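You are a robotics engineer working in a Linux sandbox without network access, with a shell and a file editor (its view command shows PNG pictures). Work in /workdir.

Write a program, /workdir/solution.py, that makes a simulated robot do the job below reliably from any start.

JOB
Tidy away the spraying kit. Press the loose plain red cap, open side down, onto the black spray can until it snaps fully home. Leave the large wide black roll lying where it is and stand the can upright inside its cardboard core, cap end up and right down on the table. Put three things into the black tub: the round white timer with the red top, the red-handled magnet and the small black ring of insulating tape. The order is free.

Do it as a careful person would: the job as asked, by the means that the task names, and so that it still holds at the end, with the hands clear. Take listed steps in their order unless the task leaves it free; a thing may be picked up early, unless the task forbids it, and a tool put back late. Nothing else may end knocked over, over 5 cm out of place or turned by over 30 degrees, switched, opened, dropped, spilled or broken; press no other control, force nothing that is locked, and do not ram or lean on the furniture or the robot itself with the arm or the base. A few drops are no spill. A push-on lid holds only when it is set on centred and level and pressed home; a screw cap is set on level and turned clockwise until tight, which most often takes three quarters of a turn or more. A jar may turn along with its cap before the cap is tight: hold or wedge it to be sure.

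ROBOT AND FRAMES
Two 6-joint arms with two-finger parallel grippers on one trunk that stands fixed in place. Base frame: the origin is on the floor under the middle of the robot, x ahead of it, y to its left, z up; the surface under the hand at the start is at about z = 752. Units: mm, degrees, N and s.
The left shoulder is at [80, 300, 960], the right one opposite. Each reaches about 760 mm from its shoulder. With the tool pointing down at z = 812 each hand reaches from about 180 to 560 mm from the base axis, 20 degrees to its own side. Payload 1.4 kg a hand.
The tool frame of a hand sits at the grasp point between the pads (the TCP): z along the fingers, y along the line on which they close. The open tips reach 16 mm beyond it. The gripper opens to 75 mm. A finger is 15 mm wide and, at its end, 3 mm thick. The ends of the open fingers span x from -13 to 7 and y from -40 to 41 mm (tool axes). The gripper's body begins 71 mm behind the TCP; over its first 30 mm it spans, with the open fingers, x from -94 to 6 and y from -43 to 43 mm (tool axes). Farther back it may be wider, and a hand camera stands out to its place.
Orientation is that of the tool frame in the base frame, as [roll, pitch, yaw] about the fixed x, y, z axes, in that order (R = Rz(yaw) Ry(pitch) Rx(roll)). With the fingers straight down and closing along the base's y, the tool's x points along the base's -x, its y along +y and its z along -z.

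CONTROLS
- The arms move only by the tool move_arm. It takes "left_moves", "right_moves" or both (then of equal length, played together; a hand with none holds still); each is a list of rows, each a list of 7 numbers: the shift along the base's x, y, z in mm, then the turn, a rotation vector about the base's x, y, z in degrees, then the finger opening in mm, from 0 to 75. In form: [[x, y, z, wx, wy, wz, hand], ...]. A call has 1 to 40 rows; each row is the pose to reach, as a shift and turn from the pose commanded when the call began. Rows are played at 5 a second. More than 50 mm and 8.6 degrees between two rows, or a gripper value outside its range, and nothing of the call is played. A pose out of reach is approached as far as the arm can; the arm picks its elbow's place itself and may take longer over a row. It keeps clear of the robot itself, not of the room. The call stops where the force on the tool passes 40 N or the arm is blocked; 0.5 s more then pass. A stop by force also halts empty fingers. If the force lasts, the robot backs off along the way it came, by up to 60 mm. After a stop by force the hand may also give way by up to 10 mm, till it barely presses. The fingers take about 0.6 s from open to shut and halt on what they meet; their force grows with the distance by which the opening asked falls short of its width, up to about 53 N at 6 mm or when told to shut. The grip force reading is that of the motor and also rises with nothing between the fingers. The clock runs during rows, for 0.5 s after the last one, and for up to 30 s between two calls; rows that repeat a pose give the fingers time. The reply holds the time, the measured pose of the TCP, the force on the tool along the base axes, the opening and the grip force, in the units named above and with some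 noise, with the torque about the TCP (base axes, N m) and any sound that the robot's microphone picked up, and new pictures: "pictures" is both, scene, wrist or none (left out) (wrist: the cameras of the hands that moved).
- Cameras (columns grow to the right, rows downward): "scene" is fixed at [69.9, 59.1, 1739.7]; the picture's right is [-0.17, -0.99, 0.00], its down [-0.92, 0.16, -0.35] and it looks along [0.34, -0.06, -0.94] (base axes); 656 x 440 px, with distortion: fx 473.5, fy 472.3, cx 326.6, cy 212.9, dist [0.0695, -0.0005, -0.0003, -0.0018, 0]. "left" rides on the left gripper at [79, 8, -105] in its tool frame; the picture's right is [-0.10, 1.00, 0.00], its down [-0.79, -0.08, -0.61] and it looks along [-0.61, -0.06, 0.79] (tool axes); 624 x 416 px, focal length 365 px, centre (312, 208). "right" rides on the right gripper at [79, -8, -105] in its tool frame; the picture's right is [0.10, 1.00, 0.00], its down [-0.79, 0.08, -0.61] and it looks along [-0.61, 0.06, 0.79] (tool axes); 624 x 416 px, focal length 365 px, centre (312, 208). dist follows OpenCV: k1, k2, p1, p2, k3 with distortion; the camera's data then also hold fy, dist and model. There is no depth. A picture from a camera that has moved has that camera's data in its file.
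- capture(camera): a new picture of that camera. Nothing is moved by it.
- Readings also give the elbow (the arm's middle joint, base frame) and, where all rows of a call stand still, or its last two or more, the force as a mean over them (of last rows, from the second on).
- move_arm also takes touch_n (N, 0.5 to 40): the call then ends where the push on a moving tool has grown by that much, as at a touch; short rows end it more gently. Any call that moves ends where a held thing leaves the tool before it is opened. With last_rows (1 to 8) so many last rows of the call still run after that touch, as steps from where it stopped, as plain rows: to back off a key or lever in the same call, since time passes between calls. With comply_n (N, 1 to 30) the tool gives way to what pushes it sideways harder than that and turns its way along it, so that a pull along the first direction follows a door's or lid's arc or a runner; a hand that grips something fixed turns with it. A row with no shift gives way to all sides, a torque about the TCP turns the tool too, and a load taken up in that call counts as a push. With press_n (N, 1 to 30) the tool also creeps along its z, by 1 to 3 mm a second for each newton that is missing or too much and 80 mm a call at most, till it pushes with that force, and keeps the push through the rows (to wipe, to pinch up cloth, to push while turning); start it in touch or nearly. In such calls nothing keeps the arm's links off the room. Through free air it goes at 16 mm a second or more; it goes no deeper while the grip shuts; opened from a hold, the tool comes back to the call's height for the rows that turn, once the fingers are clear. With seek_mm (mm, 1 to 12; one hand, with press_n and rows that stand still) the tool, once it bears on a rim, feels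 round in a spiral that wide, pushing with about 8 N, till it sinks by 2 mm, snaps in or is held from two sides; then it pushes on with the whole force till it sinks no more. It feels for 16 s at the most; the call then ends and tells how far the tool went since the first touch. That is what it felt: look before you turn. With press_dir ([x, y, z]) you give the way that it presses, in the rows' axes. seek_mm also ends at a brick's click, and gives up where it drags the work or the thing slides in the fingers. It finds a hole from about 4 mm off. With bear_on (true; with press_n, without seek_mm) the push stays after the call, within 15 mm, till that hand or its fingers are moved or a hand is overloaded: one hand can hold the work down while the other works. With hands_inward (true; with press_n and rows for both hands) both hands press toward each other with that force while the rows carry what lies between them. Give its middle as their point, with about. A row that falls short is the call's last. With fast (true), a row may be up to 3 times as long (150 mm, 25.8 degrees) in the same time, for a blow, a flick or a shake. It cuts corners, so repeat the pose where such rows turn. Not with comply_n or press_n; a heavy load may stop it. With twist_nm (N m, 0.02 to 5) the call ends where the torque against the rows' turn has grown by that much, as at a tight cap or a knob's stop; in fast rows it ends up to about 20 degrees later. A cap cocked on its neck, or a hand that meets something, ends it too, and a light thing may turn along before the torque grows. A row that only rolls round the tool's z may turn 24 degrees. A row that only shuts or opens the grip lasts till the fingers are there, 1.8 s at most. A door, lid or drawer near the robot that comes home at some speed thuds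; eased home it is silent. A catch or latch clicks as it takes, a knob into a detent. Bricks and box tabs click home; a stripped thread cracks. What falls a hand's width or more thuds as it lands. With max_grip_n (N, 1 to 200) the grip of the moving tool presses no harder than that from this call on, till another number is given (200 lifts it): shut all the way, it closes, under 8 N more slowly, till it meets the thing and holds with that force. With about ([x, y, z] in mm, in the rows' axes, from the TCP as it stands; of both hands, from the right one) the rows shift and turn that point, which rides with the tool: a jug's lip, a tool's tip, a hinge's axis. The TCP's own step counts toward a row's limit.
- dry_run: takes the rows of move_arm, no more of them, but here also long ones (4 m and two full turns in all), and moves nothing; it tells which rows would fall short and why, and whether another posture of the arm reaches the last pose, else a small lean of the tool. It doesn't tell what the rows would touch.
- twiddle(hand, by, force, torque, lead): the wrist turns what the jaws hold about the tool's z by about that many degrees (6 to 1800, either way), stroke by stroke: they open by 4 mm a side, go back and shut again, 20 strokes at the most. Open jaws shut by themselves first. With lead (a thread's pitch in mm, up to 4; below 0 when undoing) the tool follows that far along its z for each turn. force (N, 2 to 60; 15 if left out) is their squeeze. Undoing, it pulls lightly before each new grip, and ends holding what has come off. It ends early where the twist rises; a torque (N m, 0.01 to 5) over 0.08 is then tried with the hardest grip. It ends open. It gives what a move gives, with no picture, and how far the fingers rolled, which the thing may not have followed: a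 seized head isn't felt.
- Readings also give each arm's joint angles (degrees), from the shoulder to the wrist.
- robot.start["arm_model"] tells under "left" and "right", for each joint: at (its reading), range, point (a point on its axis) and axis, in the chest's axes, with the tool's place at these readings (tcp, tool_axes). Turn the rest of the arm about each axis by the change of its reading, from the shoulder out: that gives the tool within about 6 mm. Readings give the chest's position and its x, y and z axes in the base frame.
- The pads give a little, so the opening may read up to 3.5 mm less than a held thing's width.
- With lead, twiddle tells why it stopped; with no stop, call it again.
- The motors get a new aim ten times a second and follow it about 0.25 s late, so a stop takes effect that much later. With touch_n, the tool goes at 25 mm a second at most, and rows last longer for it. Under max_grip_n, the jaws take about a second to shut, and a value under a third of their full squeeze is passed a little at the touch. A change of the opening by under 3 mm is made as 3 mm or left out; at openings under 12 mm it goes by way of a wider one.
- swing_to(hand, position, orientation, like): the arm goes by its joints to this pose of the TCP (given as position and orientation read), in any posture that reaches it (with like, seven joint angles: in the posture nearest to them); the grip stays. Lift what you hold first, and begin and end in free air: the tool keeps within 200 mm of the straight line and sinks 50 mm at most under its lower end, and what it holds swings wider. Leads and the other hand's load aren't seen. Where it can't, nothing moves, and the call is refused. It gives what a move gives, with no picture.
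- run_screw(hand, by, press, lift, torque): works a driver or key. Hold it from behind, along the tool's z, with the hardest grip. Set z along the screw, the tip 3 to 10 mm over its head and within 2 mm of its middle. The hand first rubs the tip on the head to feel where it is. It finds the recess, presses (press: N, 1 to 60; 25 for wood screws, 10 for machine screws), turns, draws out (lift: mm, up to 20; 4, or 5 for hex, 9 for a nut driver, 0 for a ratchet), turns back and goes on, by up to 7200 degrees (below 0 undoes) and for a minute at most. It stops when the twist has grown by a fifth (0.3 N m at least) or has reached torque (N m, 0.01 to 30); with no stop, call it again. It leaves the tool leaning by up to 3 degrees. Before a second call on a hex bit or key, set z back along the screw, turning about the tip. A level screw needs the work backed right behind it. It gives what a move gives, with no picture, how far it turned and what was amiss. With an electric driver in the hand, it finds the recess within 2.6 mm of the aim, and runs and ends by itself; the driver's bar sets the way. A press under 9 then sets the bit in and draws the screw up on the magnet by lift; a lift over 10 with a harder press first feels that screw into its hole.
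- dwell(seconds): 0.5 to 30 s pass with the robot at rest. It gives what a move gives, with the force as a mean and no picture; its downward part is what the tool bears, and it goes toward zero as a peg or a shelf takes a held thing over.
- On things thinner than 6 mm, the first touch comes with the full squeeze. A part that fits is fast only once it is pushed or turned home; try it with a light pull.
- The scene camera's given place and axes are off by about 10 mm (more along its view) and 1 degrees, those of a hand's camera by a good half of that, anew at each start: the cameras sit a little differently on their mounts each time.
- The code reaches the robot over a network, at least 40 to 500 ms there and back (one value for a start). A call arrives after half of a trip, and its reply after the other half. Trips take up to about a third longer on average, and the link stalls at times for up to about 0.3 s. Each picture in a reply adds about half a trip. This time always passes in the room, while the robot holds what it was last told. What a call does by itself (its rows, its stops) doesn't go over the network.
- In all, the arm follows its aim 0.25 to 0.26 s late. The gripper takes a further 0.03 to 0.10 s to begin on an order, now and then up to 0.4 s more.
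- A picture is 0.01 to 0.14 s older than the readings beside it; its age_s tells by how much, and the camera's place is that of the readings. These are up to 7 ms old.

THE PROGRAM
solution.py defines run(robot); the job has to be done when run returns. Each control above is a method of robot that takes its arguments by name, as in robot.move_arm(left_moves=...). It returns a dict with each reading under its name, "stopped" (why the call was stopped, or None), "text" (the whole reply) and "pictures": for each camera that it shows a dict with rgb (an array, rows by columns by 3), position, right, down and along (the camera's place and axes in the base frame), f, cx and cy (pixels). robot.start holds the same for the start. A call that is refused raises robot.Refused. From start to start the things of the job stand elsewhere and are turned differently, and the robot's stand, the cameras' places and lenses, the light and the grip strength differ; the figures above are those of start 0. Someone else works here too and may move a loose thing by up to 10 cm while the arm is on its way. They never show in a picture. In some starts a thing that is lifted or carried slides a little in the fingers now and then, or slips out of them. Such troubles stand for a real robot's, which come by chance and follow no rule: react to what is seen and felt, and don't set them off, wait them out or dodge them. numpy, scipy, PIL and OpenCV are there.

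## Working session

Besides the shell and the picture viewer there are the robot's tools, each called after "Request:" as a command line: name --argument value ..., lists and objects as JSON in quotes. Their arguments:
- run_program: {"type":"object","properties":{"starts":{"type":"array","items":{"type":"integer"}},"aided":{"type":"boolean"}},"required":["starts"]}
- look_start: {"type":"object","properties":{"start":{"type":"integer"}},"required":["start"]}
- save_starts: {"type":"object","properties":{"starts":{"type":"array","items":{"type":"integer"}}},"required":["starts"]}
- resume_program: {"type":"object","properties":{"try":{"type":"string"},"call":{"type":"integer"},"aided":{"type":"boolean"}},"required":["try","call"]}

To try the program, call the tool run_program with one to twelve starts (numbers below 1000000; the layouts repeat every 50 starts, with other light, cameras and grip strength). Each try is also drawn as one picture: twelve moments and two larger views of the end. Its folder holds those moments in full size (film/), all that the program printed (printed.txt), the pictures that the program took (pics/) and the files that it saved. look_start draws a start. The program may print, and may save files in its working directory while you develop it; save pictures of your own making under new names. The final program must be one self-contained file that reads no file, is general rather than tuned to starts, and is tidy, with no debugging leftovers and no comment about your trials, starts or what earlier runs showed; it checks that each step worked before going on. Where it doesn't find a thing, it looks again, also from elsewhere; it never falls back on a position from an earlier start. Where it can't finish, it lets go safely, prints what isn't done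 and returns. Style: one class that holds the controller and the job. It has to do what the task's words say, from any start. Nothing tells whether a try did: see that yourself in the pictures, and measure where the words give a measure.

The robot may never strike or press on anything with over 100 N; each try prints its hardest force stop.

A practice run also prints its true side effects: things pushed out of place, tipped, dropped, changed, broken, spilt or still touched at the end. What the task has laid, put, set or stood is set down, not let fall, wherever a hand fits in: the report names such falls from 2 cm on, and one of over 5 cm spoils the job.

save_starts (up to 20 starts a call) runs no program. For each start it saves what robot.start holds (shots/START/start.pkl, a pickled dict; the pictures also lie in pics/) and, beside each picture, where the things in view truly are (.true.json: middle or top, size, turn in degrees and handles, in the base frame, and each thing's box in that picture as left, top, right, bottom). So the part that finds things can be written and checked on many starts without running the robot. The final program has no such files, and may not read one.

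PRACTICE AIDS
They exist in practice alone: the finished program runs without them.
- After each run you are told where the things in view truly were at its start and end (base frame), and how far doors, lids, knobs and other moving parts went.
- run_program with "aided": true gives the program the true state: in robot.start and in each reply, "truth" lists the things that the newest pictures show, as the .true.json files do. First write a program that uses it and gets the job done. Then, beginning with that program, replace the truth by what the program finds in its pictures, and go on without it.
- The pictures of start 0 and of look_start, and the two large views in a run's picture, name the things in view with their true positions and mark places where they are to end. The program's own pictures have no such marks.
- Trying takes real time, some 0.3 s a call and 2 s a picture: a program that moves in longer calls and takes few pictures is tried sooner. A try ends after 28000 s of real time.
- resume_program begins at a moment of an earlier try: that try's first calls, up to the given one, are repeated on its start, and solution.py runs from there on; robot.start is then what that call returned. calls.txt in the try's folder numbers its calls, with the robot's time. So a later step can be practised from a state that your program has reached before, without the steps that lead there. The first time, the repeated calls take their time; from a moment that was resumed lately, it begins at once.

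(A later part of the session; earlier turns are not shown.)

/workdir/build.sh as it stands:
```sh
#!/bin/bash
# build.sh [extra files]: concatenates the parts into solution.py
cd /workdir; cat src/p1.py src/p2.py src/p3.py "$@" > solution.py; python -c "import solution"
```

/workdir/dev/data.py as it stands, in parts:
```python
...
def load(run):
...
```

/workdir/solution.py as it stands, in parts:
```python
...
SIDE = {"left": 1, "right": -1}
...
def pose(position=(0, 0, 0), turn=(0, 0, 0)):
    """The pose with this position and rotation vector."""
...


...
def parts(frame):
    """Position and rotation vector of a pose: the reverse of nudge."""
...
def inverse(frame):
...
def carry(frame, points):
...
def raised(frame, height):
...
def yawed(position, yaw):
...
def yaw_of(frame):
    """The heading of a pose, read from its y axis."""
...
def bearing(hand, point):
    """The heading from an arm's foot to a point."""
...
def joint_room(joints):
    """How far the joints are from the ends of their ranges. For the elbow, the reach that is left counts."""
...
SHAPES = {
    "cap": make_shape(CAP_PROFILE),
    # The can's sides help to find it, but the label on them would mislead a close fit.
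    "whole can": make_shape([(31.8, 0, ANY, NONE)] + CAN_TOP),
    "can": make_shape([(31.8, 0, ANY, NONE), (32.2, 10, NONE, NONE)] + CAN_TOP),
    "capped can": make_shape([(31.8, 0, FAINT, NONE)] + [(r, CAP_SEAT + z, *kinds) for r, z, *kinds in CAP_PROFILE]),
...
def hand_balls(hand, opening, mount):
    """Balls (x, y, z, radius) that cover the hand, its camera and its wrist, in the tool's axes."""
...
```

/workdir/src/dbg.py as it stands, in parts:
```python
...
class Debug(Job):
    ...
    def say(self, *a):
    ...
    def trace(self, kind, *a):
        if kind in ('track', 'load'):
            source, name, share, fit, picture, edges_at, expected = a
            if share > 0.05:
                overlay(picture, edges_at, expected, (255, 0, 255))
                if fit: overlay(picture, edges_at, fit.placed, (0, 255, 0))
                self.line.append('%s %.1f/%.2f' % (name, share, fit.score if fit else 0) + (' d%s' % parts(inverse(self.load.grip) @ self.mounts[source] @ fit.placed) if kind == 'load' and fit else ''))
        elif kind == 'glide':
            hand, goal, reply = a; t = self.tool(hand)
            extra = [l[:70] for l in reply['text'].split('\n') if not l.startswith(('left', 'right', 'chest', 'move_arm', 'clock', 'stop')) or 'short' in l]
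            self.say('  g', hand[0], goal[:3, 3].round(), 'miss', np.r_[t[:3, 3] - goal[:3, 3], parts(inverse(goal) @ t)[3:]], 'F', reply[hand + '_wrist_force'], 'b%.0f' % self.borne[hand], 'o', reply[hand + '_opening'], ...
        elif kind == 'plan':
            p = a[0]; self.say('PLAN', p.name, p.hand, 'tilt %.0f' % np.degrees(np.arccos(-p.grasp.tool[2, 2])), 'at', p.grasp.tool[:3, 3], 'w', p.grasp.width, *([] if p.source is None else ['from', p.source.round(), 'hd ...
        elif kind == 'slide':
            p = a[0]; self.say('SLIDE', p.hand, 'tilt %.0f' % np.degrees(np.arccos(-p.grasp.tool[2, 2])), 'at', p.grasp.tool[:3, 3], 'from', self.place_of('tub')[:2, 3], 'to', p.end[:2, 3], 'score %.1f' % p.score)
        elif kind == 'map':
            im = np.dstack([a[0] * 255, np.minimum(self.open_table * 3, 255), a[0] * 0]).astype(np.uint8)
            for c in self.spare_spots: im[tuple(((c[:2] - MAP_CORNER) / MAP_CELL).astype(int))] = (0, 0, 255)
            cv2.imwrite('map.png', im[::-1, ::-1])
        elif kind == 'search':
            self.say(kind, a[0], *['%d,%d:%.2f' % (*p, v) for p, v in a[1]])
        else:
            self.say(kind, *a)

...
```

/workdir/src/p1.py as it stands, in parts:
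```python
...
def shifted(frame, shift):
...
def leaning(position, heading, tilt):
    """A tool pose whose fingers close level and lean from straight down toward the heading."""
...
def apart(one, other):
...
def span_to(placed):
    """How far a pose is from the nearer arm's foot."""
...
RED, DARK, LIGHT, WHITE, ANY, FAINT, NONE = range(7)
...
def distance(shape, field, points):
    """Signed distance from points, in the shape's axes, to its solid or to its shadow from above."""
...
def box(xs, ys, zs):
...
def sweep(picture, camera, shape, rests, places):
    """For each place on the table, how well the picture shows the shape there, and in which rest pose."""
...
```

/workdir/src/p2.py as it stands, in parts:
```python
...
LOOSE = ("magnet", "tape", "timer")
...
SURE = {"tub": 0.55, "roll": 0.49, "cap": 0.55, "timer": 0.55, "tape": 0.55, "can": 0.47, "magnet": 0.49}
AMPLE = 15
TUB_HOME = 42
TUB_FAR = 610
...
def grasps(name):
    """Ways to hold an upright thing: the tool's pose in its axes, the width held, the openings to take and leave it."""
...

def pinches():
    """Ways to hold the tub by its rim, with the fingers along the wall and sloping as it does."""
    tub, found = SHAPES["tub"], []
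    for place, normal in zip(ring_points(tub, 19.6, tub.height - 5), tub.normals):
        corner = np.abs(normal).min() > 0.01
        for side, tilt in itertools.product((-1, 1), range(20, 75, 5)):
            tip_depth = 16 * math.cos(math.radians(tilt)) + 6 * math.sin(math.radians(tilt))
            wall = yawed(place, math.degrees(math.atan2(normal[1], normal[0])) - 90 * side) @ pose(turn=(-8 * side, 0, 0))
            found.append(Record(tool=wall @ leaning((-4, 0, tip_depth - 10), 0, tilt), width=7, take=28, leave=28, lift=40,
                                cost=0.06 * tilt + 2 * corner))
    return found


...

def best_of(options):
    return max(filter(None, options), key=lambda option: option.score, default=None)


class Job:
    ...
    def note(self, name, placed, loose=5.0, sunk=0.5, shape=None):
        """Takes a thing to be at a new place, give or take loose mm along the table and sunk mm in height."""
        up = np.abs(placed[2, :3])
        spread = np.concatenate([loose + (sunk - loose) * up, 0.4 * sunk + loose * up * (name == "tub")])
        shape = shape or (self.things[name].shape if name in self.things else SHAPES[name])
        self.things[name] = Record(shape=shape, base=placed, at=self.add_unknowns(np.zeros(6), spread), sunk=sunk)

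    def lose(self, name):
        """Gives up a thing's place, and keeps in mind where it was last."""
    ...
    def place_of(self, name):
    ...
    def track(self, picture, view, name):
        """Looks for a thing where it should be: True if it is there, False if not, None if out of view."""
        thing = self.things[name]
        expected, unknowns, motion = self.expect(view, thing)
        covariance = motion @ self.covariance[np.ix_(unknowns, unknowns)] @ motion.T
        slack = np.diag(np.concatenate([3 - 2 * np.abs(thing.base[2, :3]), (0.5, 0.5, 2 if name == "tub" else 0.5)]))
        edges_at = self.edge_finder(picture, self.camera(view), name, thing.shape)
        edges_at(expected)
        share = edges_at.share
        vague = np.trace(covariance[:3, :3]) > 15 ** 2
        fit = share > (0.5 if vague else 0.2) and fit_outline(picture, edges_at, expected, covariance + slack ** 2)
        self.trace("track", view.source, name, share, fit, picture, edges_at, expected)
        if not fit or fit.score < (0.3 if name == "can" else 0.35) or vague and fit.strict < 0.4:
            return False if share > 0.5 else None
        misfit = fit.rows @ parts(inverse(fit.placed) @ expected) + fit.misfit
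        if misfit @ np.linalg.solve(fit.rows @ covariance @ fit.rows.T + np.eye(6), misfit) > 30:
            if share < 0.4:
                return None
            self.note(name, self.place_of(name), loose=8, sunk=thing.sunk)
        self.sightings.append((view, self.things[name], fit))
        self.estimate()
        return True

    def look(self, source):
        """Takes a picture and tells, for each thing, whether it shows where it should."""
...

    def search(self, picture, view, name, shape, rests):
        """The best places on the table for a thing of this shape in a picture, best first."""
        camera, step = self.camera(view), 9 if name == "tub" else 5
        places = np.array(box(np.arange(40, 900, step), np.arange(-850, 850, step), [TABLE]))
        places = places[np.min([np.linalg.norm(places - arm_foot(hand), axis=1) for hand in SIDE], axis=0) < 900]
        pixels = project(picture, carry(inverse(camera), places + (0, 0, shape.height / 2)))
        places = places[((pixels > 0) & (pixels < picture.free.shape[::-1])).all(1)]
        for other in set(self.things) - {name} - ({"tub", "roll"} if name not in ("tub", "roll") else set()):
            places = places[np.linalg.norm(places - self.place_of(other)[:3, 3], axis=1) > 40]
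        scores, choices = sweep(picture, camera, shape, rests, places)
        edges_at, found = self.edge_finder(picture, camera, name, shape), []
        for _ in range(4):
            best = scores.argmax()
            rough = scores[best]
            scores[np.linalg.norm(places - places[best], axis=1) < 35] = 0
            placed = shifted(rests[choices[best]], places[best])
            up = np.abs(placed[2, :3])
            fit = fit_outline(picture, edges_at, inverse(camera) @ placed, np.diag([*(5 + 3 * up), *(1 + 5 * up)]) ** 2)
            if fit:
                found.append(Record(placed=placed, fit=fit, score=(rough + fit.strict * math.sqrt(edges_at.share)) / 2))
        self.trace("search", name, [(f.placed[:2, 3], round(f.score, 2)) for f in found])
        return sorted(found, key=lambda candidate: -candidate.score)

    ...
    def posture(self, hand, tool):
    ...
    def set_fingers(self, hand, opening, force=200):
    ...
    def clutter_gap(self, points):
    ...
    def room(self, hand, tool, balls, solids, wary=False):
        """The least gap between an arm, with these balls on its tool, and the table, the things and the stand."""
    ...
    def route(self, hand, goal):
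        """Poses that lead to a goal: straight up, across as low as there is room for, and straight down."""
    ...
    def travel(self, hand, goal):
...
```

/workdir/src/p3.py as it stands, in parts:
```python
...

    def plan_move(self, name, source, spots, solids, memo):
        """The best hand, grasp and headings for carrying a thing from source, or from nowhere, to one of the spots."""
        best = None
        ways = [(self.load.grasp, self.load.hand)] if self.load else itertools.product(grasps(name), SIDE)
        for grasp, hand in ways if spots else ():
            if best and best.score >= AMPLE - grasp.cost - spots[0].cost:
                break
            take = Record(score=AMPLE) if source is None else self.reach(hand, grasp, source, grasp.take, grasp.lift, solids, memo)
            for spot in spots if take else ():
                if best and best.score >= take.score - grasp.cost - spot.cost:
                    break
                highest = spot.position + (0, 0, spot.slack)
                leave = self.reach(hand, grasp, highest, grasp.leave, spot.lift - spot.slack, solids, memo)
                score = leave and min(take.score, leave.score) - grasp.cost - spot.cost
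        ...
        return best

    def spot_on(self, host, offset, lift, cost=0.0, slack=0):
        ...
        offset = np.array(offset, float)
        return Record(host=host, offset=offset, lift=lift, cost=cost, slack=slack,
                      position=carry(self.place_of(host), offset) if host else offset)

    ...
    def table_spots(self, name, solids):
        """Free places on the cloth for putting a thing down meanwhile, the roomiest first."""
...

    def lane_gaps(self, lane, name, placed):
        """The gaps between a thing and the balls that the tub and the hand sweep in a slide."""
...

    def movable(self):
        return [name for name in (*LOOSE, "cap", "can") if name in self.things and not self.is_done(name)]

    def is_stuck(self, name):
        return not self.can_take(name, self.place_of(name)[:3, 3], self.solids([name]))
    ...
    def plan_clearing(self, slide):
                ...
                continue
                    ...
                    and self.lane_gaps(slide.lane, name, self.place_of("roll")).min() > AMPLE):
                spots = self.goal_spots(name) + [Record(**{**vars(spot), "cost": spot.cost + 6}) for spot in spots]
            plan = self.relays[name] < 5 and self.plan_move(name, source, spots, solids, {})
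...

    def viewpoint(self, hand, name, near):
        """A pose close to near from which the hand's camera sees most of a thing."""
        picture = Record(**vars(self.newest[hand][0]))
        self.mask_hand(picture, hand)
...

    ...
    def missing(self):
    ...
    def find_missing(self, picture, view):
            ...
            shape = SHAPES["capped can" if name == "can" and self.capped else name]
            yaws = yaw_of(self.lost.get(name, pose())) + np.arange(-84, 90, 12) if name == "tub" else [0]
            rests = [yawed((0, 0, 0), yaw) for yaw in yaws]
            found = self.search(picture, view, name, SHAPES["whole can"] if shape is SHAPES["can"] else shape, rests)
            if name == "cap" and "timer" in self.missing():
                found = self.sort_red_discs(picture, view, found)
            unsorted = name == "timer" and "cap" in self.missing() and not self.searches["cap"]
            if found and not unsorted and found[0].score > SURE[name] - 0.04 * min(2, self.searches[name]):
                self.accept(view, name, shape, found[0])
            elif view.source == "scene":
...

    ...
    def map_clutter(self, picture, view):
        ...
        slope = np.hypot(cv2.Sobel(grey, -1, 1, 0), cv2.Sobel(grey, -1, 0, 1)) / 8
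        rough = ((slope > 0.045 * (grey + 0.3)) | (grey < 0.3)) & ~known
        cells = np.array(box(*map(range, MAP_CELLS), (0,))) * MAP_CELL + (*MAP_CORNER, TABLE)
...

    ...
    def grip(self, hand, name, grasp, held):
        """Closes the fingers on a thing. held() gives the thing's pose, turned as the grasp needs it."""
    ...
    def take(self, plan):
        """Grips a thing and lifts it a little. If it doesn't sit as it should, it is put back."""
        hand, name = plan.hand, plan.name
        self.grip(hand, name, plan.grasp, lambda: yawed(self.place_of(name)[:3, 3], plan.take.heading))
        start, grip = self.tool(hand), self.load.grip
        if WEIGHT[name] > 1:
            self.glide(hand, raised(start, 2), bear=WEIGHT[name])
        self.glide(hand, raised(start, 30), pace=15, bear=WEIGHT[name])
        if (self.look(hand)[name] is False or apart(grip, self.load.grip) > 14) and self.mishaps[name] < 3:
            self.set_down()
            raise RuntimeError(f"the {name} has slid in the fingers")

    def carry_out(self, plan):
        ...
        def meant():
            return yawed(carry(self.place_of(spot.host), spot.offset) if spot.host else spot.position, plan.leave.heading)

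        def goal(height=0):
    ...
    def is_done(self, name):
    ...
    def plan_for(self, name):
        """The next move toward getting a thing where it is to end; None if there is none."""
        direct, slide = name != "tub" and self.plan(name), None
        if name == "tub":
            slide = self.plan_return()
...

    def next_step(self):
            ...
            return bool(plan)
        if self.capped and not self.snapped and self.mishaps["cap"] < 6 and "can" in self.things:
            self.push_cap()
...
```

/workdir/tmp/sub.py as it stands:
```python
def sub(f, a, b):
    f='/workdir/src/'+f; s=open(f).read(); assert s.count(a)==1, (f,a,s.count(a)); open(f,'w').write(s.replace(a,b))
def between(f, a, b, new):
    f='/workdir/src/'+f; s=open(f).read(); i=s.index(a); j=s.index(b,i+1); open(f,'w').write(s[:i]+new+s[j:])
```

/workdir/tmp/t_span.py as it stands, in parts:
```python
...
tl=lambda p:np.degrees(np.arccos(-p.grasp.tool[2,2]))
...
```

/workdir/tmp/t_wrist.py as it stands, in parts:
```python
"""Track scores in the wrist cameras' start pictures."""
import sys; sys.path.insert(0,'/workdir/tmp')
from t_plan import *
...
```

```bash
cd /workdir; cp -r src src_019; cat > src/x_topple.py <<'E'


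# Practice only: drops things on their sides.
TOPPLE = {'cap': 1, 'magnet': 1, 'timer': 1, 'can': 1, 'tape': 0}
_carry_out = Debug.carry_out


def topple(self, plan):
    done = vars(self).setdefault('toppled', set())
    if not TOPPLE.get(plan.name) or plan.name in done or self.load:
        return _carry_out(self, plan)
    done.add(plan.name); hand, name = plan.hand, plan.name
    self.take(plan)
    rng = np.random.default_rng(int(self.readings['clock'] * 100)); shape = self.things[name].shape
    balls, solids = self.balls(hand), self.solids(); options = []
    for spot in self.table_spots(name, solids)[:8]:
        for way in range(0, 360, 30):
            for swing in (0, -40, 40, -80, 80):
                placed = pose(spot.position + (0, 0, 32 + shape.radius + 0.1 * shape.height)) @ pose(turn=80 * yawed((0, 0, 0), way)[:3, 0]) @ yawed((0, 0, -shape.height / 2), bearing(hand, spot.position) + swing)
                tool = placed @ inverse(self.load.grip)
                if joint_room(self.posture(hand, tool)) > 10 and self.room(hand, tool, balls, solids, True) > 15:
                    options.append((rng.random() + spot.cost / 3, tool))
    for _, tool in sorted(options, key=lambda o: o[0])[:12]:
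        if self.route(hand, tool):
            self.travel(hand, tool)
            self.say('TOPPLE', name, self.place_of(name)[:3, 2:].T)
            self.lose(name); self.load, self.borne[hand] = None, 0
            self.set_fingers(hand, 75); self.robot.dwell(seconds=2)
            raise RuntimeError('toppled')
    self.say('cannot topple', name)
    _carry_out(self, plan)


Debug.carry_out = topple
_view = Debug.take_view


def take_view(self, source, shrink=1):
    picture, view = _view(self, source, shrink)
    if self.missing() and self.lost:
        self.shots = vars(self).get('shots', 0) + 1
        pickle.dump((picture, view, {k: v for k, v in vars(self).items() if k not in ('robot', 'log', 't0', 'newest', 'finger_shots')}), open('miss%d.pkl' % self.shots, 'wb'))
    return picture, view


Debug.take_view = take_view
E
python - <<'E'
import sys; sys.path.insert(0,'/workdir/tmp')
from sub import *
sub('p2.py','''def pinches():''','''def side_grasps(name):
    """Ways to hold a thing that lies on its side, from which the hand can stand it up. The hand may be turned round."""
    return [Record(**{**vars(grasp), "tool": grasp.tool @ pose((0, 0, -back), (0, 0, roll)), "cost": grasp.cost + back / 2})
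            for grasp in grasps(name) if grasp.tool[2, 2] > -0.8 for roll in (0, 180) for back in (0, 7)]


def side_rests(shape):
    """The poses of a round thing that lies on its side with its middle over the origin, and its x axis down."""
    slope = math.degrees(math.atan2(shape.radius - shape.corners[-3, 0], shape.height))
    rest = pose(turn=(0, 90 + slope, 0)) @ pose((0, 0, -shape.height / 2))
    rest[2, 3] -= carry(rest, np.insert(shape.corners, 1, 0, axis=1))[:, 2].min()
    return [yawed((0, 0, 0), yaw) @ rest for yaw in range(0, 360, 15)]


def is_upright(placed):
    return placed[2, 2] > 0.7


def pinches():''')
sub('p2.py','''loose * up * (name == "tub")])''','''loose * up * (name == "tub" or not is_upright(placed))])''')
sub('p2.py','''        slack = np.diag(np.concatenate([3 - 2 * np.abs(thing.base[2, :3]), (0.5, 0.5, 2 if name == "tub" else 0.5)]))
''','''        up = np.abs(thing.base[2, :3])
        slack = np.diag([*(3 - 2 * up), *(0.5 + 1.5 * up)])
''')
sub('p3.py','''            yaws = yaw_of(self.lost.get(name, pose())) + np.arange(-84, 90, 12) if name == "tub" else [0]
            rests = [yawed((0, 0, 0), yaw) for yaw in yaws]
            found = self.search(picture, view, name, SHAPES["whole can"] if shape is SHAPES["can"] else shape, rests)
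''','''            yaws = yaw_of(self.lost.get(name, pose())) + np.arange(-84, 90, 12) if name == "tub" else [0]
            rests = [yawed((0, 0, 0), yaw) for yaw in yaws]
            found = self.search(picture, view, name, SHAPES["whole can"] if shape is SHAPES["can"] else shape, rests)
            if name in self.lost and name not in ("tub", "roll") and shape is not SHAPES["can"]:
                lying = self.search(picture, view, name, shape, side_rests(shape))[:1]
                if lying and lying[0].score > max([SURE[name]] + [candidate.score + 0.05 for candidate in found]):
                    found = lying
''')
sub('p3.py','''    def plan_move(self, name, source, spots, solids, memo):
        """The best hand, grasp and headings for carrying a thing from source, or from nowhere, to one of the spots."""
        best = None
        ways = [(self.load.grasp, self.load.hand)] if self.load else itertools.product(grasps(name), SIDE)
''','''    def plan_move(self, name, source, spots, solids, memo, held=None):
        """The best hand, grasp and headings for carrying a thing from source, or from nowhere, to one of the spots."""
        best, held = None, held or self.load
        ways = [(held.grasp, held.hand)] if held else itertools.product(grasps(name), SIDE)
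''')
sub('p3.py','''    def lane_gaps(self''','''    def plan_righting(self, name):
        """A move that takes a thing that has fallen over and stands it on the table again."""
        solids, memo, plans = self.solids([name]), {}, []
        spots = self.table_spots(name, solids)[:8]
        for grasp, hand in itertools.product(side_grasps(name), SIDE):
            tool = self.place_of(name) @ grasp.tool
            ease = min(joint_room(self.posture(hand, raised(tool, lift))) for lift in (0, grasp.lift))
            gap = ease > 5 and self.room(hand, tool, hand_balls(hand, grasp.take, self.mounts[hand]), solids)
            plan = gap >= 3 and self.plan_move(name, None, spots, solids, memo, Record(grasp=grasp, hand=hand))
            if plan:
                plan.score += min(gap, AMPLE) - 0.25 * max(0, 22 - ease)
                plans.append(plan)
        return best_of(plans)

    def lane_gaps(self''')
sub('p3.py','''        self.grip(hand, name, plan.grasp, lambda: yawed(self.place_of(name)[:3, 3], plan.take.heading))
''','''
        def held():
            placed = self.place_of(name)
            return yawed(placed[:3, 3], plan.take.heading) if is_upright(placed) else placed

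        self.grip(hand, name, plan.grasp, held)
''')
sub('p3.py','''        direct, slide = name != "tub" and self.plan(name), None
''','''        if not is_upright(self.place_of(name)):
            return self.plan_righting(name)
        direct, slide = name != "tub" and self.plan(name), None
''')
E
./build.sh src/dbg.py src/x_topple.py; python - <<'E'
from solution import *
for n in ('magnet','timer','cap','capped can','tape'):
    r=side_rests(SHAPES[n])[0]; print(n,SHAPES[n].corners[-3],parts(r))
E
```

```text
magnet [12.4 62. ] [-35.2   0.   21.9   0.   96.8   0. ]
timer [27.8 56.9] [-31.   0.  33.   0.  93.   0.]
cap [30.6 49.5] [-25.5   0.   33.1   0.   91.7   0. ]
capped can [ 30.6 196.5] [-99.    0.   33.2   0.   90.4   0. ]
tape [20.6 19. ] [ -8.4   0.   36.    0.  117.9   0. ]
```

```bash
cd /workdir; python - <<'E'
import sys; sys.path.insert(0,'/workdir/tmp')
from sub import *
between('p2.py','def side_rests','def is_upright','''def side_rests(shape):
    """The poses of a round thing that lies on its side with its middle over the origin, and its x axis down."""
    rest = pose(turn=(0, 99 if shape is SHAPES["magnet"] else 90, 0)) @ pose((0, 0, -shape.height / 2))
    rest[2, 3] -= carry(rest, np.insert(shape.corners, 1, 0, axis=1))[:, 2].min()
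    return [yawed((0, 0, 0), yaw) @ rest for yaw in range(0, 360, 15)]


''')
sub('p3.py','''        return [name for name in (*LOOSE, "cap", "can") if name in self.things and not self.is_done(name)]
''','''        return [name for name in (*LOOSE, "cap", "can")
                if name in self.things and is_upright(self.place_of(name)) and not self.is_done(name)]
''')
sub('p3.py','''self.mishaps["cap"] < 6 and "can" in self.things:''','''self.mishaps["cap"] < 6 and "can" in self.movable():''')
sub('x_topple.py',"TOPPLE = {'cap': 1, 'magnet': 1, 'timer': 1, 'can': 1, 'tape': 0}","TOPPLE = dict.fromkeys({'10': ('magnet', 'timer'), '0': ('can',), '38': ('cap', 'magnet', 'timer')}.get(os.getcwd().partition('start')[2], ()), 1)")
E
./build.sh src/dbg.py src/x_topple.py
```

```text
(no output)
```

Request:
run_program --starts '[10,0,38]'

```text
start 10: the program ran to its end; ended at 436 s after 272 calls; force stops 0; side effects: none; picture: runs/020_start10/film.png
truly, at the start (base frame, mm): spray can middle [347.0, -98.0, 839.0], turned -164.0 degrees; work table middle [785.0, 400.0, 375.0], turned -90.0 degrees; insulating tape middle [356.0, 214.0, 759.0], turned -114.0 degrees; plastic tub middle [581.0, 47.0, 792.0], turned -87.0 degrees; pick-up magnet middle [456.0, -175.0, 785.0], turned -155.0 degrees; kitchen timer middle [690.0, 217.0, 767.0], turned 67.0 degrees; marker pen middle [375.0, -270.0, 759.0], turned -70.0 degrees; lid middle [470.0, 120.0, 776.0], turned -90.0 degrees; heaped strip middle [572.0, 405.0, 756.0], turned -54.0 degrees; heaped strip middle [578.0, 409.0, 758.0], turned -36.0 degrees; heaped strip middle [554.0, 475.0, 766.0], turned -13.0 degrees; heaped strip middle [517.0, 497.0, 753.0], turned -85.0 degrees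; heaped strip middle [541.0, 494.0, 773.0], turned -74.0 degrees; heaped strip middle [628.0, 335.0, 756.0], turned -38.0 degrees; heaped strip middle [543.0, 491.0, 771.0], turned -73.0 degrees; heaped strip middle [533.0, 499.0, 771.0], turned -74.0 degrees
truly, at the end (base frame, mm): spray can middle [719.0, -148.0, 839.0], turned 176.0 degrees; work table middle [785.0, 400.0, 375.0], turned -90.0 degrees; insulating tape middle [581.0, 29.0, 763.0], turned -126.0 degrees; plastic tub middle [581.0, 47.0, 792.0], turned -87.0 degrees; pick-up magnet middle [407.0, -13.0, 767.0], turned -71.0 degrees; kitchen timer middle [421.0, 248.0, 781.0], turned 51.0 degrees; marker pen middle [375.0, -270.0, 759.0], turned -70.0 degrees; dial middle [445.0, 229.0, 781.0], turned to 0.0 degrees (shut 0.0, open 355.0); coating rack middle [415.0, 662.0, 1156.0], turned 2.0 degrees; heaped strip middle [538.0, 451.0, 758.0], turned -58.0 degrees
truly, parts that move: dial turns from 0 (shut) to 355 (open) degrees: 0 at the start, 0 to 0 on the way, 0 at the end; digital scale tare button slides from 0 (shut) to 2 (open) mm: -0 at the start, -0 to -0 on the way, -0 at the end
toppled; looking again
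toppled; looking again
the timer is no longer where it was; looking again
the timer is no longer where it was; looking again
the timer is no longer where it was; looking again
the left hand met something on its way down to the timer; looking again
the left hand met something on its way down to the timer; looking again
the left hand met something on its way down to the timer; looking again
the left hand met something on its way down to the timer; looking again
not done: ['magnet', 'timer']

start 0: the program ran to its end; ended at 465 s after 274 calls; force stops 0; side effects: none; picture: runs/020_start0/film.png
truly, at the start (base frame, mm): spray can middle [292.0, -91.0, 839.0], turned 32.0 degrees; work table middle [685.0, 350.0, 375.0], turned -90.0 degrees; insulating tape middle [258.0, 174.0, 759.0], turned -113.0 degrees; plastic tub middle [557.0, -21.0, 792.0], turned 8.0 degrees; pick-up magnet middle [432.0, -310.0, 785.0], turned 126.0 degrees; kitchen timer middle [657.0, 138.0, 767.0], turned 176.0 degrees; heaped strip middle [472.0, 355.0, 756.0], turned -54.0 degrees; heaped strip middle [478.0, 359.0, 758.0], turned -36.0 degrees; heaped strip middle [478.0, 376.0, 760.0], turned -15.0 degrees; heaped strip middle [465.0, 381.0, 756.0], turned -30.0 degrees; heaped strip middle [438.0, 401.0, 758.0], turned -58.0 degrees; heaped strip middle [482.0, 365.0, 756.0], turned 56.0 degrees; heaped strip middle [473.0, 370.0, 751.0], turned -52.0 degrees; heaped strip middle [475.0, 378.0, 752.0], turned -43.0 degrees; marker pen middle [275.0, -320.0, 759.0], turned -70.0 degrees; heaped strip middle [476.0, 390.0, 754.0], turned -37.0 degrees
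truly, at the end (base frame, mm): spray can middle [565.0, -209.0, 839.0], turned 55.0 degrees; work table middle [685.0, 350.0, 375.0], turned -90.0 degrees; insulating tape middle [581.0, -15.0, 763.0], turned 135.0 degrees; plastic tub middle [557.0, -19.0, 792.0], turned 8.0 degrees; pick-up magnet middle [519.0, -32.0, 789.0], turned 158.0 degrees; kitchen timer middle [581.0, -11.0, 790.0], turned 137.0 degrees; marker pen middle [275.0, -320.0, 759.0], turned -70.0 degrees; lid middle [565.0, -209.0, 923.0], turned -74.0 degrees; coating rack middle [315.0, 612.0, 1156.0], turned 2.0 degrees; heaped strip middle [472.0, 355.0, 756.0], turned -54.0 degrees; heaped strip middle [478.0, 359.0, 758.0], turned -36.0 degrees; heaped strip middle [478.0, 376.0, 760.0], turned -15.0 degrees; heaped strip middle [482.0, 365.0, 756.0], turned 56.0 degrees; heaped strip middle [488.0, 393.0, 764.0], turned -2.0 degrees; heaped strip middle [499.0, 435.0, 771.0], turned -91.0 degrees; heaped strip middle [492.0, 441.0, 767.0], turned -66.0 degrees
truly, parts that move: dial turns from 0 (shut) to 355 (open) degrees: 0 at the start, 0 to 0 on the way, 0 at the end; digital scale tare button slides from 0 (shut) to 2 (open) mm: -0 at the start, -0 to -0 on the way, -0 at the end
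toppled; looking again
the can has slid in the fingers; looking again
the can has slid in the fingers; looking again
not done: []

start 38: the program ran to its end; ended at 386 s after 193 calls; force stops 0; side effects: none; picture: runs/020_start38/film.png
truly, at the start (base frame, mm): spray can middle [300.0, 181.0, 839.0], turned -94.0 degrees; work table middle [272.0, 838.0, 375.0], turned -45.0 degrees; insulating tape middle [228.0, 525.0, 759.0], turned 44.0 degrees; plastic tub middle [472.0, 485.0, 792.0], turned -29.0 degrees; pick-up magnet middle [456.0, 176.0, 785.0], turned -42.0 degrees; kitchen timer middle [408.0, 675.0, 767.0], turned 145.0 degrees; duct tape middle [552.0, 323.0, 774.0], turned -45.0 degrees; lid middle [247.0, 417.0, 776.0], turned -45.0 degrees; marker pen middle [456.0, 74.0, 759.0], turned -25.0 degrees; reject tub middle [732.0, 258.0, 775.0], turned -49.0 degrees; dial middle [408.0, 675.0, 798.0], turned to 0.0 degrees (shut 0.0, open 355.0); top-up tub middle [721.0, 509.0, 775.0], turned -47.0 degrees; heaped strip middle [218.0, 676.0, 755.0], turned 46.0 degrees; heaped strip middle [208.0, 681.0, 756.0], turned 7.0 degrees; heaped strip middle [214.0, 683.0, 751.0], turned -15.0 degrees; heaped strip middle [216.0, 689.0, 753.0], turned 7.0 degrees
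truly, at the end (base frame, mm): spray can middle [300.0, 181.0, 839.0], turned -94.0 degrees; work table middle [272.0, 838.0, 375.0], turned -45.0 degrees; insulating tape middle [444.0, 499.0, 763.0], turned -28.0 degrees; plastic tub middle [472.0, 484.0, 792.0], turned -29.0 degrees; pick-up magnet middle [501.0, 457.0, 789.0], turned 83.0 degrees; kitchen timer middle [448.0, 500.0, 790.0], turned 55.0 degrees; lid middle [199.0, 394.0, 783.0], turned 10.0 degrees; dial middle [448.0, 500.0, 821.0], turned to 0.1 degrees (shut 0.0, open 355.0); duct tape middle [552.0, 323.0, 774.0], turned -45.0 degrees; marker pen middle [456.0, 74.0, 759.0], turned -25.0 degrees
truly, parts that move: dial turns from 0 (shut) to 355 (open) degrees: 0 at the start, 0 to 0.3 on the way, 0.1 at the end; digital scale tare button slides from 0 (shut) to 2 (open) mm: -0 at the start, -0 to -0 on the way, -0 at the end
toppled; looking again
toppled; looking again
the magnet has slipped from the fingers; looking again
toppled; looking again
not done: ['cap', 'can']
```

```bash
cd /workdir; show(){ grep -v "fingers [lr]\|   g " runs/020_start$1/log.txt | awk "\$1>=$2 && \$1<=$3" | grep "TOPPLE\|TROUBLE\|search\|PLAN\|SURVEY\|MISSED" | cut -c1-200; }; echo 10; show 10 80 300; echo 0; show 0 280 465; echo 38; show 38 20 386
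```

```text
10
117.8 TOPPLE magnet [[  0.5   0.9   0.2]
119.3 TROUBLE toppled
129.8 search magnet 425,-25:0.49 190,260:0.32 235,260:0.26 195,345:0.26
129.8 search magnet 389,-47:0.64 229,235:0.38 190,304:0.34 709,-430:0.37
129.8 SURVEY {'tub': [597, 32, 750], 'roll': [735, -165, 750], 'timer': [705, 201, 750], 'tape': [370, 198, 750], 'can': [362, -114, 750], 'magnet': [389, -45, 772]} real 245 cpu 37 s, call 68
129.8 PLAN tape left tilt 35 at [-5.  23.5 21.5] w 14 from [370. 198. 750.] hd -18 gap 5 -> tub [16.  0.  3.] hd -28 gap 8 score 4.1
192.6 SURVEY {'tub': [595, 29, 750], 'roll': [733, -166, 750], 'timer': [705, 200, 750], 'can': [363, -116, 750], 'magnet': [389, -46, 772]} real 355 cpu 53 s, call 96
218.3 TOPPLE timer [[  0.5  -0.9   0.2]
219.5 TROUBLE toppled
229.4 search timer 230,255:0.44 205,330:0.26 430,-40:0.24 200,275:0.26
229.4 search timer 129,335:0.68 423,246:0.64 129,295:0.57 129,370:0.59
229.4 SURVEY {'tub': [595, 29, 751], 'roll': [733, -166, 750], 'can': [363, -115, 750], 'magnet': [389, -46, 772], 'timer': [129, 340, 781]} real 428 cpu 59 s, call 117
229.4 PLAN timer left tilt 60 at [-12.9   0.   51.5] w 62 -> None [575. 195. 750.] hd -12 gap 21 score 11.4
237.7 LOOK 27 left timer 1.0/0.01 MISSED timer
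237.7 TROUBLE the timer is no longer where it was
246.0 SURVEY {'tub': [595, 29, 751], 'roll': [734, -166, 750], 'can': [363, -115, 750], 'magnet': [389, -46, 772], 'timer': [129, 340, 781]} real 458 cpu 60 s, call 126
246.0 PLAN timer left tilt 60 at [-12.9   0.   51.5] w 62 -> None [575. 195. 750.] hd -12 gap 21 score 11.5
251.0 LOOK 29 left timer 1.0/0.00 MISSED timer
251.0 TROUBLE the timer is no longer where it was
259.4 SURVEY {'tub': [595, 29, 751], 'roll': [734, -166, 750], 'can': [363, -115, 750], 'magnet': [389, -46, 772], 'timer': [129, 340, 781]} real 478 cpu 60 s, call 135
259.4 PLAN timer left tilt 60 at [-12.9   0.   51.5] w 62 -> None [575. 195. 750.] hd -12 gap 21 score 11.6
264.4 LOOK 31 left timer 1.0/0.00 MISSED timer
264.4 TROUBLE the timer is no longer where it was
272.8 SURVEY {'tub': [595, 29, 751], 'roll': [734, -166, 750], 'can': [362, -115, 750], 'magnet': [389, -46, 772], 'timer': [129, 340, 781]} real 500 cpu 61 s, call 144
272.8 PLAN timer left tilt 60 at [-12.9   0.   51.5] w 62 -> None [575. 195. 750.] hd -12 gap 21 score 11.6
277.8 LOOK 33 left timer 1.0/0.00 MISSED timer
280.5 LOOK 34 left timer 1.0/0.03 MISSED timer
289.3 TROUBLE the left hand met something on its way down to the timer
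297.2 SURVEY {'tub': [595, 29, 751], 'roll': [734, -166, 750], 'can': [362, -115, 750], 'magnet': [389, -46, 772], 'timer': [129, 340, 781]} real 542 cpu 62 s, call 165
297.2 PLAN timer left tilt 60 at [-12.9   0.   51.5] w 62 -> None [545. 180. 750.] hd -14 gap 21 score 11.6
0
280.0 search can 510,0:0.34 325,-5:0.34 545,-5:0.30 295,-40:0.13
280.0 search can 490,-140:0.80 520,69:0.59 679,-155:0.47 249,105:0.54
280.0 SURVEY {'tub': [550, -18, 750], 'roll': [561, -208, 750], 'can': [484, -142, 782]} real 550 cpu 54 s, call 170
280.0 PLAN can right tilt 55 at [ -5.7   0.  146. ] w 65 -> None [ 395. -150.  750.] hd 24 gap 74 score 26.0
306.8 LOOK 42 right can 0.5/0.71 d[ 32.1   1.    3.7  -0.2 -12.4   0.1]; tub 0.3/0.45 MISSED can MOVED can [ -3.4   1.7 -32.1]
315.4 TROUBLE the can has slid in the fingers
321.7 LOOK 43 scene roll 0.7/0.88; tub 1.0/0.77; can 1.0/0.02; can 1.0/0.02 MISSED can
321.7 search can 510,0:0.34 325,0:0.28 545,-5:0.31 360,10:0.15
321.7 search can 490,-130:0.76 520,79:0.59 679,-155:0.46 249,115:0.54
321.7 SURVEY {'tub': [550, -18, 750], 'roll': [561, -209, 750], 'can': [488, -130, 782]} real 628 cpu 64 s, call 191
321.7 PLAN can right tilt 55 at [ -5.7   0.  146. ] w 65 -> None [ 395. -150.  750.] hd 24 gap 74 score 26.3
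350.8 LOOK 46 right can 0.5/0.70 d[ 28.3   0.3   2.7  -0.5 -11.3   0. ]; tub 0.3/0.50 MISSED can MOVED can [ -2.4   2.  -28.4]
359.5 TROUBLE the can has slid in the fingers
365.8 LOOK 47 scene roll 0.7/0.88; tub 1.0/0.77; can 1.0/0.02; can 1.0/0.02 MISSED can
365.8 search can 510,0:0.35 325,0:0.31 545,-5:0.31 295,-35:0.10
365.8 search can 485,-130:0.78 515,79:0.58 244,115:0.55 679,-155:0.48
365.8 SURVEY {'tub': [551, -18, 750], 'roll': [562, -208, 750], 'can': [486, -126, 782]} real 705 cpu 75 s, call 212
365.8 PLAN can right tilt 55 at [ -5.7   0.  146. ] w 65 -> None [ 395. -120.  750.] hd 28 gap 80 score 26.3
394.8 LOOK 50 right can 0.5/0.71 d[ 24.6   1.1   2.7  -0.4 -10.    0.1]; tub 0.3/0.50 MISSED can MOVED can [ -3.3   1.7 -24.5]
404.3 LOOK 51 right can 0.5/0.79 d[ 63.3   0.   14.8   0.3 -27.2   0.1]; roll 0.7/0.78; tub 0.3/0.72 MISSED can MOVED can [56.2 29.6 11.9]
423.7 SURVEY {'tub': [551, -17, 750], 'roll': [562, -208, 750], 'can': [395, -123, 750]} real 797 cpu 79 s, call 242
423.7 PLAN can right tilt 30 at [ -1.    0.  154.8] w 65 from [ 395. -123.  750.] hd 28 gap 102 -> roll [0. 0. 0.] hd 10 gap 90 score 14.4
464.4 SURVEY {'tub': [551, -17, 750], 'roll': [562, -208, 750], 'can': [561, -205, 750]} real 861 cpu 83 s, call 274
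38
 49.5 TOPPLE cap [[  0.5  -0.9   0.2]
 50.9 TROUBLE toppled
 62.2 search cap 205,395:0.72 230,-335:0.52 195,-405:0.38 350,-450:0.38
 62.2 search cap 203,419:0.80 373,-458:0.53 228,-354:0.52 297,-512:0.43
 62.2 SURVEY {'tub': [481, 484, 750], 'roll': [562, 321, 750], 'timer': [418, 675, 750], 'tape': [237, 524, 750], 'can': [309, 178, 750], 'magnet': [464, 173, 750], 'cap': [203, 418, 782]} real 105 cp
107.5 TOPPLE magnet [[ -0.    1.    0.2]
109.1 TROUBLE toppled
121.9 search magnet 315,375:0.38 360,-420:0.35 185,-390:0.36 230,380:0.36
121.9 search magnet 305,319:0.62 185,435:0.52 210,433:0.50 179,-376:0.47
121.9 SURVEY {'tub': [481, 483, 750], 'roll': [562, 320, 750], 'timer': [418, 674, 750], 'tape': [237, 523, 750], 'can': [308, 178, 750], 'cap': [202, 418, 782], 'magnet': [307, 318, 772]} real 210 cp
121.9 PLAN magnet left tilt 60 at [-6.9  0.  52. ] w 24 -> None [320. 600. 750.] hd 73 gap 11 score 21.8
156.1 TROUBLE the magnet has slipped from the fingers
167.7 search magnet 315,560:0.71 220,-320:0.36 190,-365:0.36 230,375:0.36
167.7 search magnet 180,430:0.50 344,530:0.47 210,433:0.50 184,-371:0.46
167.7 SURVEY {'tub': [481, 482, 750], 'roll': [562, 319, 750], 'timer': [418, 673, 750], 'tape': [237, 522, 750], 'can': [308, 177, 750], 'cap': [202, 416, 782], 'magnet': [318, 559, 750]} real 286 cp
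167.7 PLAN magnet left tilt 25 at [ 2.7  0.  52. ] w 24 from [318. 559. 750.] hd 45 gap 39 -> tub [40. -8.  3.] hd 19 gap 12 score 11.0
233.7 SURVEY {'tub': [481, 483, 751], 'roll': [562, 320, 750], 'timer': [418, 673, 750], 'tape': [237, 522, 750], 'can': [309, 178, 750], 'cap': [202, 416, 782]} real 405 cpu 46 s, call 110
233.7 PLAN tape left tilt 15 at [ -5.  -23.5  22. ] w 14 from [237. 522. 750.] hd 111 gap 17 -> tub [-32.   0.   3.] hd 39 gap 8 score 6.1
294.6 SURVEY {'tub': [480, 482, 751], 'roll': [561, 320, 750], 'timer': [418, 673, 750], 'can': [309, 178, 750], 'cap': [202, 416, 782]} real 529 cpu 59 s, call 140
320.3 TOPPLE timer [[ -0.9   0.5   0.2]
321.7 TROUBLE toppled
333.6 search timer 520,590:0.87 215,390:0.66 245,-310:0.49 365,-430:0.37
333.6 search timer 251,-475:0.54 143,-319:0.49 416,-490:0.60 139,-570:0.58
333.6 SURVEY {'tub': [480, 481, 751], 'roll': [561, 320, 750], 'can': [309, 178, 750], 'cap': [202, 416, 782], 'timer': [522, 591, 750]} real 603 cpu 63 s, call 161
333.6 PLAN timer left tilt 25 at [ 2.7  0.  48. ] w 62 from [522. 591. 750.] hd 44 gap 14 -> tub [-31.   1.  22.] hd 15 gap 14 score 11.8
385.6 SURVEY {'tub': [482, 482, 750], 'roll': [561, 321, 750], 'can': [309, 178, 750], 'cap': [202, 417, 782]} real 689 cpu 67 s, call 193
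```

```bash
cd /workdir; awk '$1>=135 && $1<=157' runs/020_start38/log.txt | cut -c1-170; ls runs/020_start38/*.pkl runs/020_start10/*.pkl | tr '\n' ' '
```

```text
135.0   g l [307. 370. 828.] miss [-1.3  0.4 -1.6 -0.2  0.2 -0.2] F [-2.1, -2.7, 1.6] b0 o 47.9 
135.0 LOOK 13 left cap 0.5/0.81; tub 0.1/0.00; magnet 1.0/0.59 
135.0   fingers l 48 -> 47.9 grip 0.0
137.1   g l [307. 371. 810.] miss [ 0.6 -0.3  0.3  0.  -0.1 -0. ] F [-1.0, -1.2, 3.5] b0 o 47.9 
138.5   g l [307. 371. 794.] miss [-2.2 -1.6  0.9 -0.1  0.6 -0. ] F [-0.6, -1.4, 2.1] b0 o 47.9 
139.7   g l [307. 371. 791.] miss [ 2.8  1.8  0.   0.4 -0.2  0. ] F [-2.9, -3.6, 1.3] b0 o 47.9 
140.9   g l [307. 371. 787.] miss [-0.3 -0.1 -0.6 -0.2 -0.2  0. ] F [-0.3, 1.2, 0.2] b0 o 47.9 
142.4   g l [307. 371. 773.] miss [-0.7  0.7 -0.2 -0.   0.1 -0.1] F [2.3, 0.8, 0.0] b0 o 47.9 
142.4 LOOK 14 left cap 0.5/0.62; magnet 1.0/0.57 
145.6   fingers l 0 -> 25.1 grip 24.6
146.8   g l [307. 372. 774.] miss [ 0.1 -0.1 -1.  -0.   0.1 -0. ] F [2.0, 1.6, -4.7] b1 o 25.1 
148.4   g l [307. 372. 802.] miss [-1.6 -2.3 -1.1 -0.2  0.3 -0.2] F [0.5, 0.9, -3.0] b1 o 25.1 
148.4 LOOK 15 left magnet 0.8/0.51 d[ 0.7 -0.4 -0.3 -0.3  0.5  0.1]; cap 0.5/0.80; tub 0.1/0.00 
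150.3   g l [305. 370. 816.] miss [ 0.1 -0.4  0.6 -0.2  0.2 -0. ] F [2.6, 2.3, -4.3] b1 o 25.1 
156.1   g l [317. 592. 847.] miss [ 3.9 -7.   5.2  0.4  3.9 -1.9] F [0.1, -1.0, -0.4] b1 o 0.0 stopped in row 24 (left hand): the held thing left the tool;
156.1 TROUBLE the magnet has slipped from the fingers
runs/020_start10/calls.pkl runs/020_start10/miss1.pkl runs/020_start10/miss2.pkl runs/020_start10/state117.pkl runs/020_start10/state126.pkl runs/020_start10/state135.pkl runs/020_start10/state144.pkl runs/020_start10/state165.pkl runs/020_start10/state186.pkl runs/020_start10/state207.pkl runs/020_start10/state229.pkl runs/020_start10/state272.pkl runs/020_start10/state3.pkl runs/020_start10/state43.pkl runs/020_start10/state68.pkl runs/020_start10/state96.pkl runs/020_start38/calls.pkl runs/020_start38/miss1.pkl runs/020_start38/miss2.pkl runs/020_start38/miss3.pkl runs/020_start38/miss4.pkl runs/020_start38/state110.pkl runs/020_start38/state140.pkl runs/020_start38/state161.pkl runs/020_start38/state193.pkl runs/020_start38/state3.pkl runs/020_start38/state30.pkl runs/020_start38/state54.pkl runs/020_start38/state76.pkl 
```

```bash
cd /workdir; python - <<'E'
import sys; sys.path.insert(0,'/workdir/tmp')
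from sub import *
between('p2.py','def side_grasps','def side_rests','''def side_grasps(name):
    """Ways to hold a thing that lies on its side, with the hand either way round."""
    height, width, opening = SIDE_HOLDS[name]
    return [Record(tool=leaning((0, 0, height), 0, tilt) @ pose((0, 0, -back), (0, 0, roll)), width=width,
                   take=opening, leave=opening, lift=60, cost=back / 2)
            for tilt, roll, back in box((50, 55, 60, 75, 90, 105), (0, 180), (0, 4))]


''')
sub('p2.py','''AMPLE = 15
''','''SIDE_HOLDS = {"cap": (33, 64, 75), "can": (146, 65, 75), "timer": (30, 62, 75), "magnet": (42, 24, 48)}  # Height, width, opening.
AMPLE = 15
''')
between('p3.py','    def plan_righting','    def lane_gaps','''    def rate_hold(self, way, placed, solids):
        """How well a hand and grasp suit a thing that lies just so; False if they don't."""
        tool = placed @ way.grasp.tool
        ease = min(joint_room(self.posture(way.hand, raised(tool, lift))) for lift in (0, way.grasp.lift))
        gap = ease > 5 and self.room(way.hand, tool, hand_balls(way.hand, way.grasp.take, self.mounts[way.hand]), solids)
        return gap >= 3 and 10 + min(gap, AMPLE) - 0.25 * max(0, 22 - ease) - way.grasp.cost

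    def plan_righting(self, name):
        """A move that stands a fallen thing on the table again, or first lays it the way round that this needs."""
        solids, memo = self.solids([name]), {}
        spots = self.table_spots(name, solids)[:6]
        ways = [Record(grasp=grasp, hand=hand) for grasp in side_grasps(name) for hand in SIDE]
        uprights = [plan for way in ways if (plan := self.plan_move(name, None, spots, solids, memo, way))]

        def standing_up(placed):
            return best_of(amended(plan, score=plan.score + rating)
                           for plan in uprights if (rating := self.rate_hold(plan, placed, solids)))

        best = standing_up(self.place_of(name))
        if best or self.relays[name] > 5:
            return best
        takes = [(way, rating) for way in ways if (rating := self.rate_hold(way, self.place_of(name), solids))]
        plans = []
        for spot, rest in itertools.product(spots, side_rests(self.things[name].shape)):
            end = shifted(rest, spot.position)
            skin = carry(end, self.things[name].shape.skin)
            clear = all(distance(shape, shape.shadow, carry(to_shape, skin)).min() > AMPLE for shape, to_shape in solids)
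            then = takes and clear and self.clutter_gap(skin).min() > AMPLE and standing_up(end)
            plans += [amended(way, name=name, spot=amended(spot, rest=rest), leave=Record(heading=0),
                              score=then.score + min(take, leave) - spot.cost)
                      for way, take in takes if then and (leave := self.rate_hold(way, end, solids))]
        return best_of(plans)

''')
sub('p2.py','''def best_of(options):''','''def amended(record, **changes):
    return Record(**{**vars(record), **changes})


def best_of(options):''')
sub('p3.py','''[Record(**{**vars(spot), "cost": spot.cost + 6}) for spot in spots]''','''[amended(spot, cost=spot.cost + 6) for spot in spots]''')
sub('p3.py','''picture = Record(**vars(self.newest[hand][0]))''','''picture = amended(self.newest[hand][0])''')
sub('p3.py','''cost=cost, slack=slack,
''','''cost=cost, slack=slack, rest=pose(),
''')
sub('p3.py','''            return yawed(carry(self.place_of(spot.host), spot.offset) if spot.host else spot.position, plan.leave.heading)
''','''            position = carry(self.place_of(spot.host), spot.offset) if spot.host else spot.position
            return yawed(position, plan.leave.heading) @ spot.rest
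''')
sub('p3.py','''        start, grip = self.tool(hand), self.load.grip
''','''        start, grip, upright = self.tool(hand), self.load.grip, is_upright(self.place_of(name))
''')
sub('p3.py','''        if (self.look(hand)[name] is False or apart(grip, self.load.grip) > 14) and self.mishaps[name] < 3:
''','''        slid = self.look(hand)[name] is False or apart(grip, self.load.grip) > 14
        if slid and upright and self.mishaps[name] < 3:
''')
sub('p3.py','''            if name in self.lost and name not in ("tub", "roll") and shape is not SHAPES["can"]:
                lying = self.search(picture, view, name, shape, side_rests(shape))[:1]
''','''            if name in self.lost and name in SIDE_HOLDS and shape is not SHAPES["can"]:
                lying = self.search(picture, view, name, shape, side_rests(shape), near=self.lost[name])[:1]
''')
sub('p2.py','''    def search(self, picture, view, name, shape, rests):
        """The best places on the table for a thing of this shape in a picture, best first."""''','''    def search(self, picture, view, name, shape, rests, near=None):
        """The best places on the table, or on the bare cloth near a pose, for a thing of this shape in a picture."""''')
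sub('p2.py','''        scores, choices = sweep(''','''        if near is not None and self.open_table is not None:
            places = places[(np.linalg.norm((places - near[:3, 3])[:, :2], axis=1) < 280) & (self.clutter_gap(places) > 0)]
        if not len(places):
            return []
        scores, choices = sweep(''')
sub('p3.py','''| (grey < 0.3)) & ~known''','''| (grey < 0.3) | picture.layers[RED][1]) & ~known''')
sub('dbg.py',"""*([] if p.source is None else""","""*([] if getattr(p, 'source', None) is None else""")
sub('dbg.py',"""p.leave.heading, p.leave.gap), 'score""","""p.leave.heading, getattr(p.leave, 'gap', 0)), 'rest', parts(p.spot.rest)[3:], 'score""")
E
./build.sh src/dbg.py src/x_topple.py; cd tmp; cat > t_right.py <<'E'
import sys; sys.path.insert(0,'/workdir/tmp')
from t_span import *
rng=np.random.default_rng(int(sys.argv[2]))
for s in eval(sys.argv[1]):
    out=[]; t0=time.time()
    for name in SIDE_HOLDS:
        J=load(s)
        if name=='can': del J.things['cap']; J.capped=J.snapped=True; J.note('can',J.place_of('can'),shape=SHAPES['capped can'])
        shape=J.things[name].shape; solids=J.solids([name])
        for _ in range(200):
            p=J.spare_spots[rng.integers(len(J.spare_spots))]; placed=shifted(side_rests(shape)[rng.integers(24)],p); skin=carry(placed,shape.skin)
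            if all(distance(sh,sh.shadow,carry(t,skin)).min()>8 for sh,t in solids) and J.clutter_gap(skin).min()>0: break
        J.note(name,placed); plan=J.plan_righting(name); o='%s D%.0f '%(name[:3],span_to(placed))
        if plan and not is_upright(plan.spot.rest):
            o+='turn%.0f,'%plan.score; J.note(name,shifted(plan.spot.rest,plan.spot.position)); plan=J.plan_righting(name)
        out.append(o+('NONE' if not plan else 'up%.0f t%.0f%s'%(plan.score,tl(plan),'f'*int(plan.grasp.tool[1,1]<0))))
    print(s,' | '.join(out),'%.0fs'%(time.time()-t0),flush=True)
E
export OPENBLAS_NUM_THREADS=1; (timeout 500 python t_right.py "[0,1,2,3,5,38,10]" 1 > f1.txt 2>&1 &); timeout 500 python t_right.py "[11,12,13,28,20,21,30]" 2 > f2.txt 2>&1;  while pgrep -f t_right.py >/dev/null; do sleep 2; done; cat f1.txt f2.txt
```

```text
0 cap D468 turn62,up39 t50 | can D355 up38 t75 | tim D571 turn62,up38 t50 | mag D308 turn64,up40 t55 9s
1 cap D498 turn60,up36 t50 | can D342 up35 t105 | tim D501 turn59,up39 t50 | mag D408 up31 t50 7s
2 cap D479 turn62,up39 t50 | can D454 turn56,up39 t55 | tim D365 NONE | mag D504 up35 t50f 7s
3 cap D427 turn55,up39 t50 | can D557 up35 t60f | tim D463 turn49,up29 t50 | mag D472 turn60,up35 t50f 8s
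5 cap D275 NONE | can D325 turn61,up37 t50 | tim D533 NONE | mag D202 NONE 5s
38 cap D314 NONE | can D333 turn62,up39 t60 | tim D522 up29 t50 | mag D401 up30 t50 4s
10 cap D477 up26 t50 | can D376 up37 t105 | tim D477 turn60,up39 t50 | mag D711 NONE 5s
11 cap D578 NONE | can D459 up36 t60 | tim D517 turn62,up39 t50 | mag D543 up19 t50f 6s
12 cap D489 up39 t50 | can D507 up35 t60f | tim D469 turn54,up31 t50 | mag D528 NONE 5s
13 cap D423 NONE | can D450 up39 t60 | tim D410 NONE | mag D439 turn56,up35 t50f 6s
28 cap D287 turn44,up30 t55 | can D429 up36 t60f | tim D442 turn52,up38 t50 | mag D251 up29 t50 7s
20 cap D518 NONE | can D332 up36 t90 | tim D450 up29 t55 | mag D429 turn64,up40 t55 5s
21 cap D502 NONE | can D501 up35 t60f | tim D428 NONE | mag D484 NONE 3s
30 cap D501 turn62,up39 t50 | can D386 up38 t90 | tim D520 NONE | mag D500 NONE 5s
```

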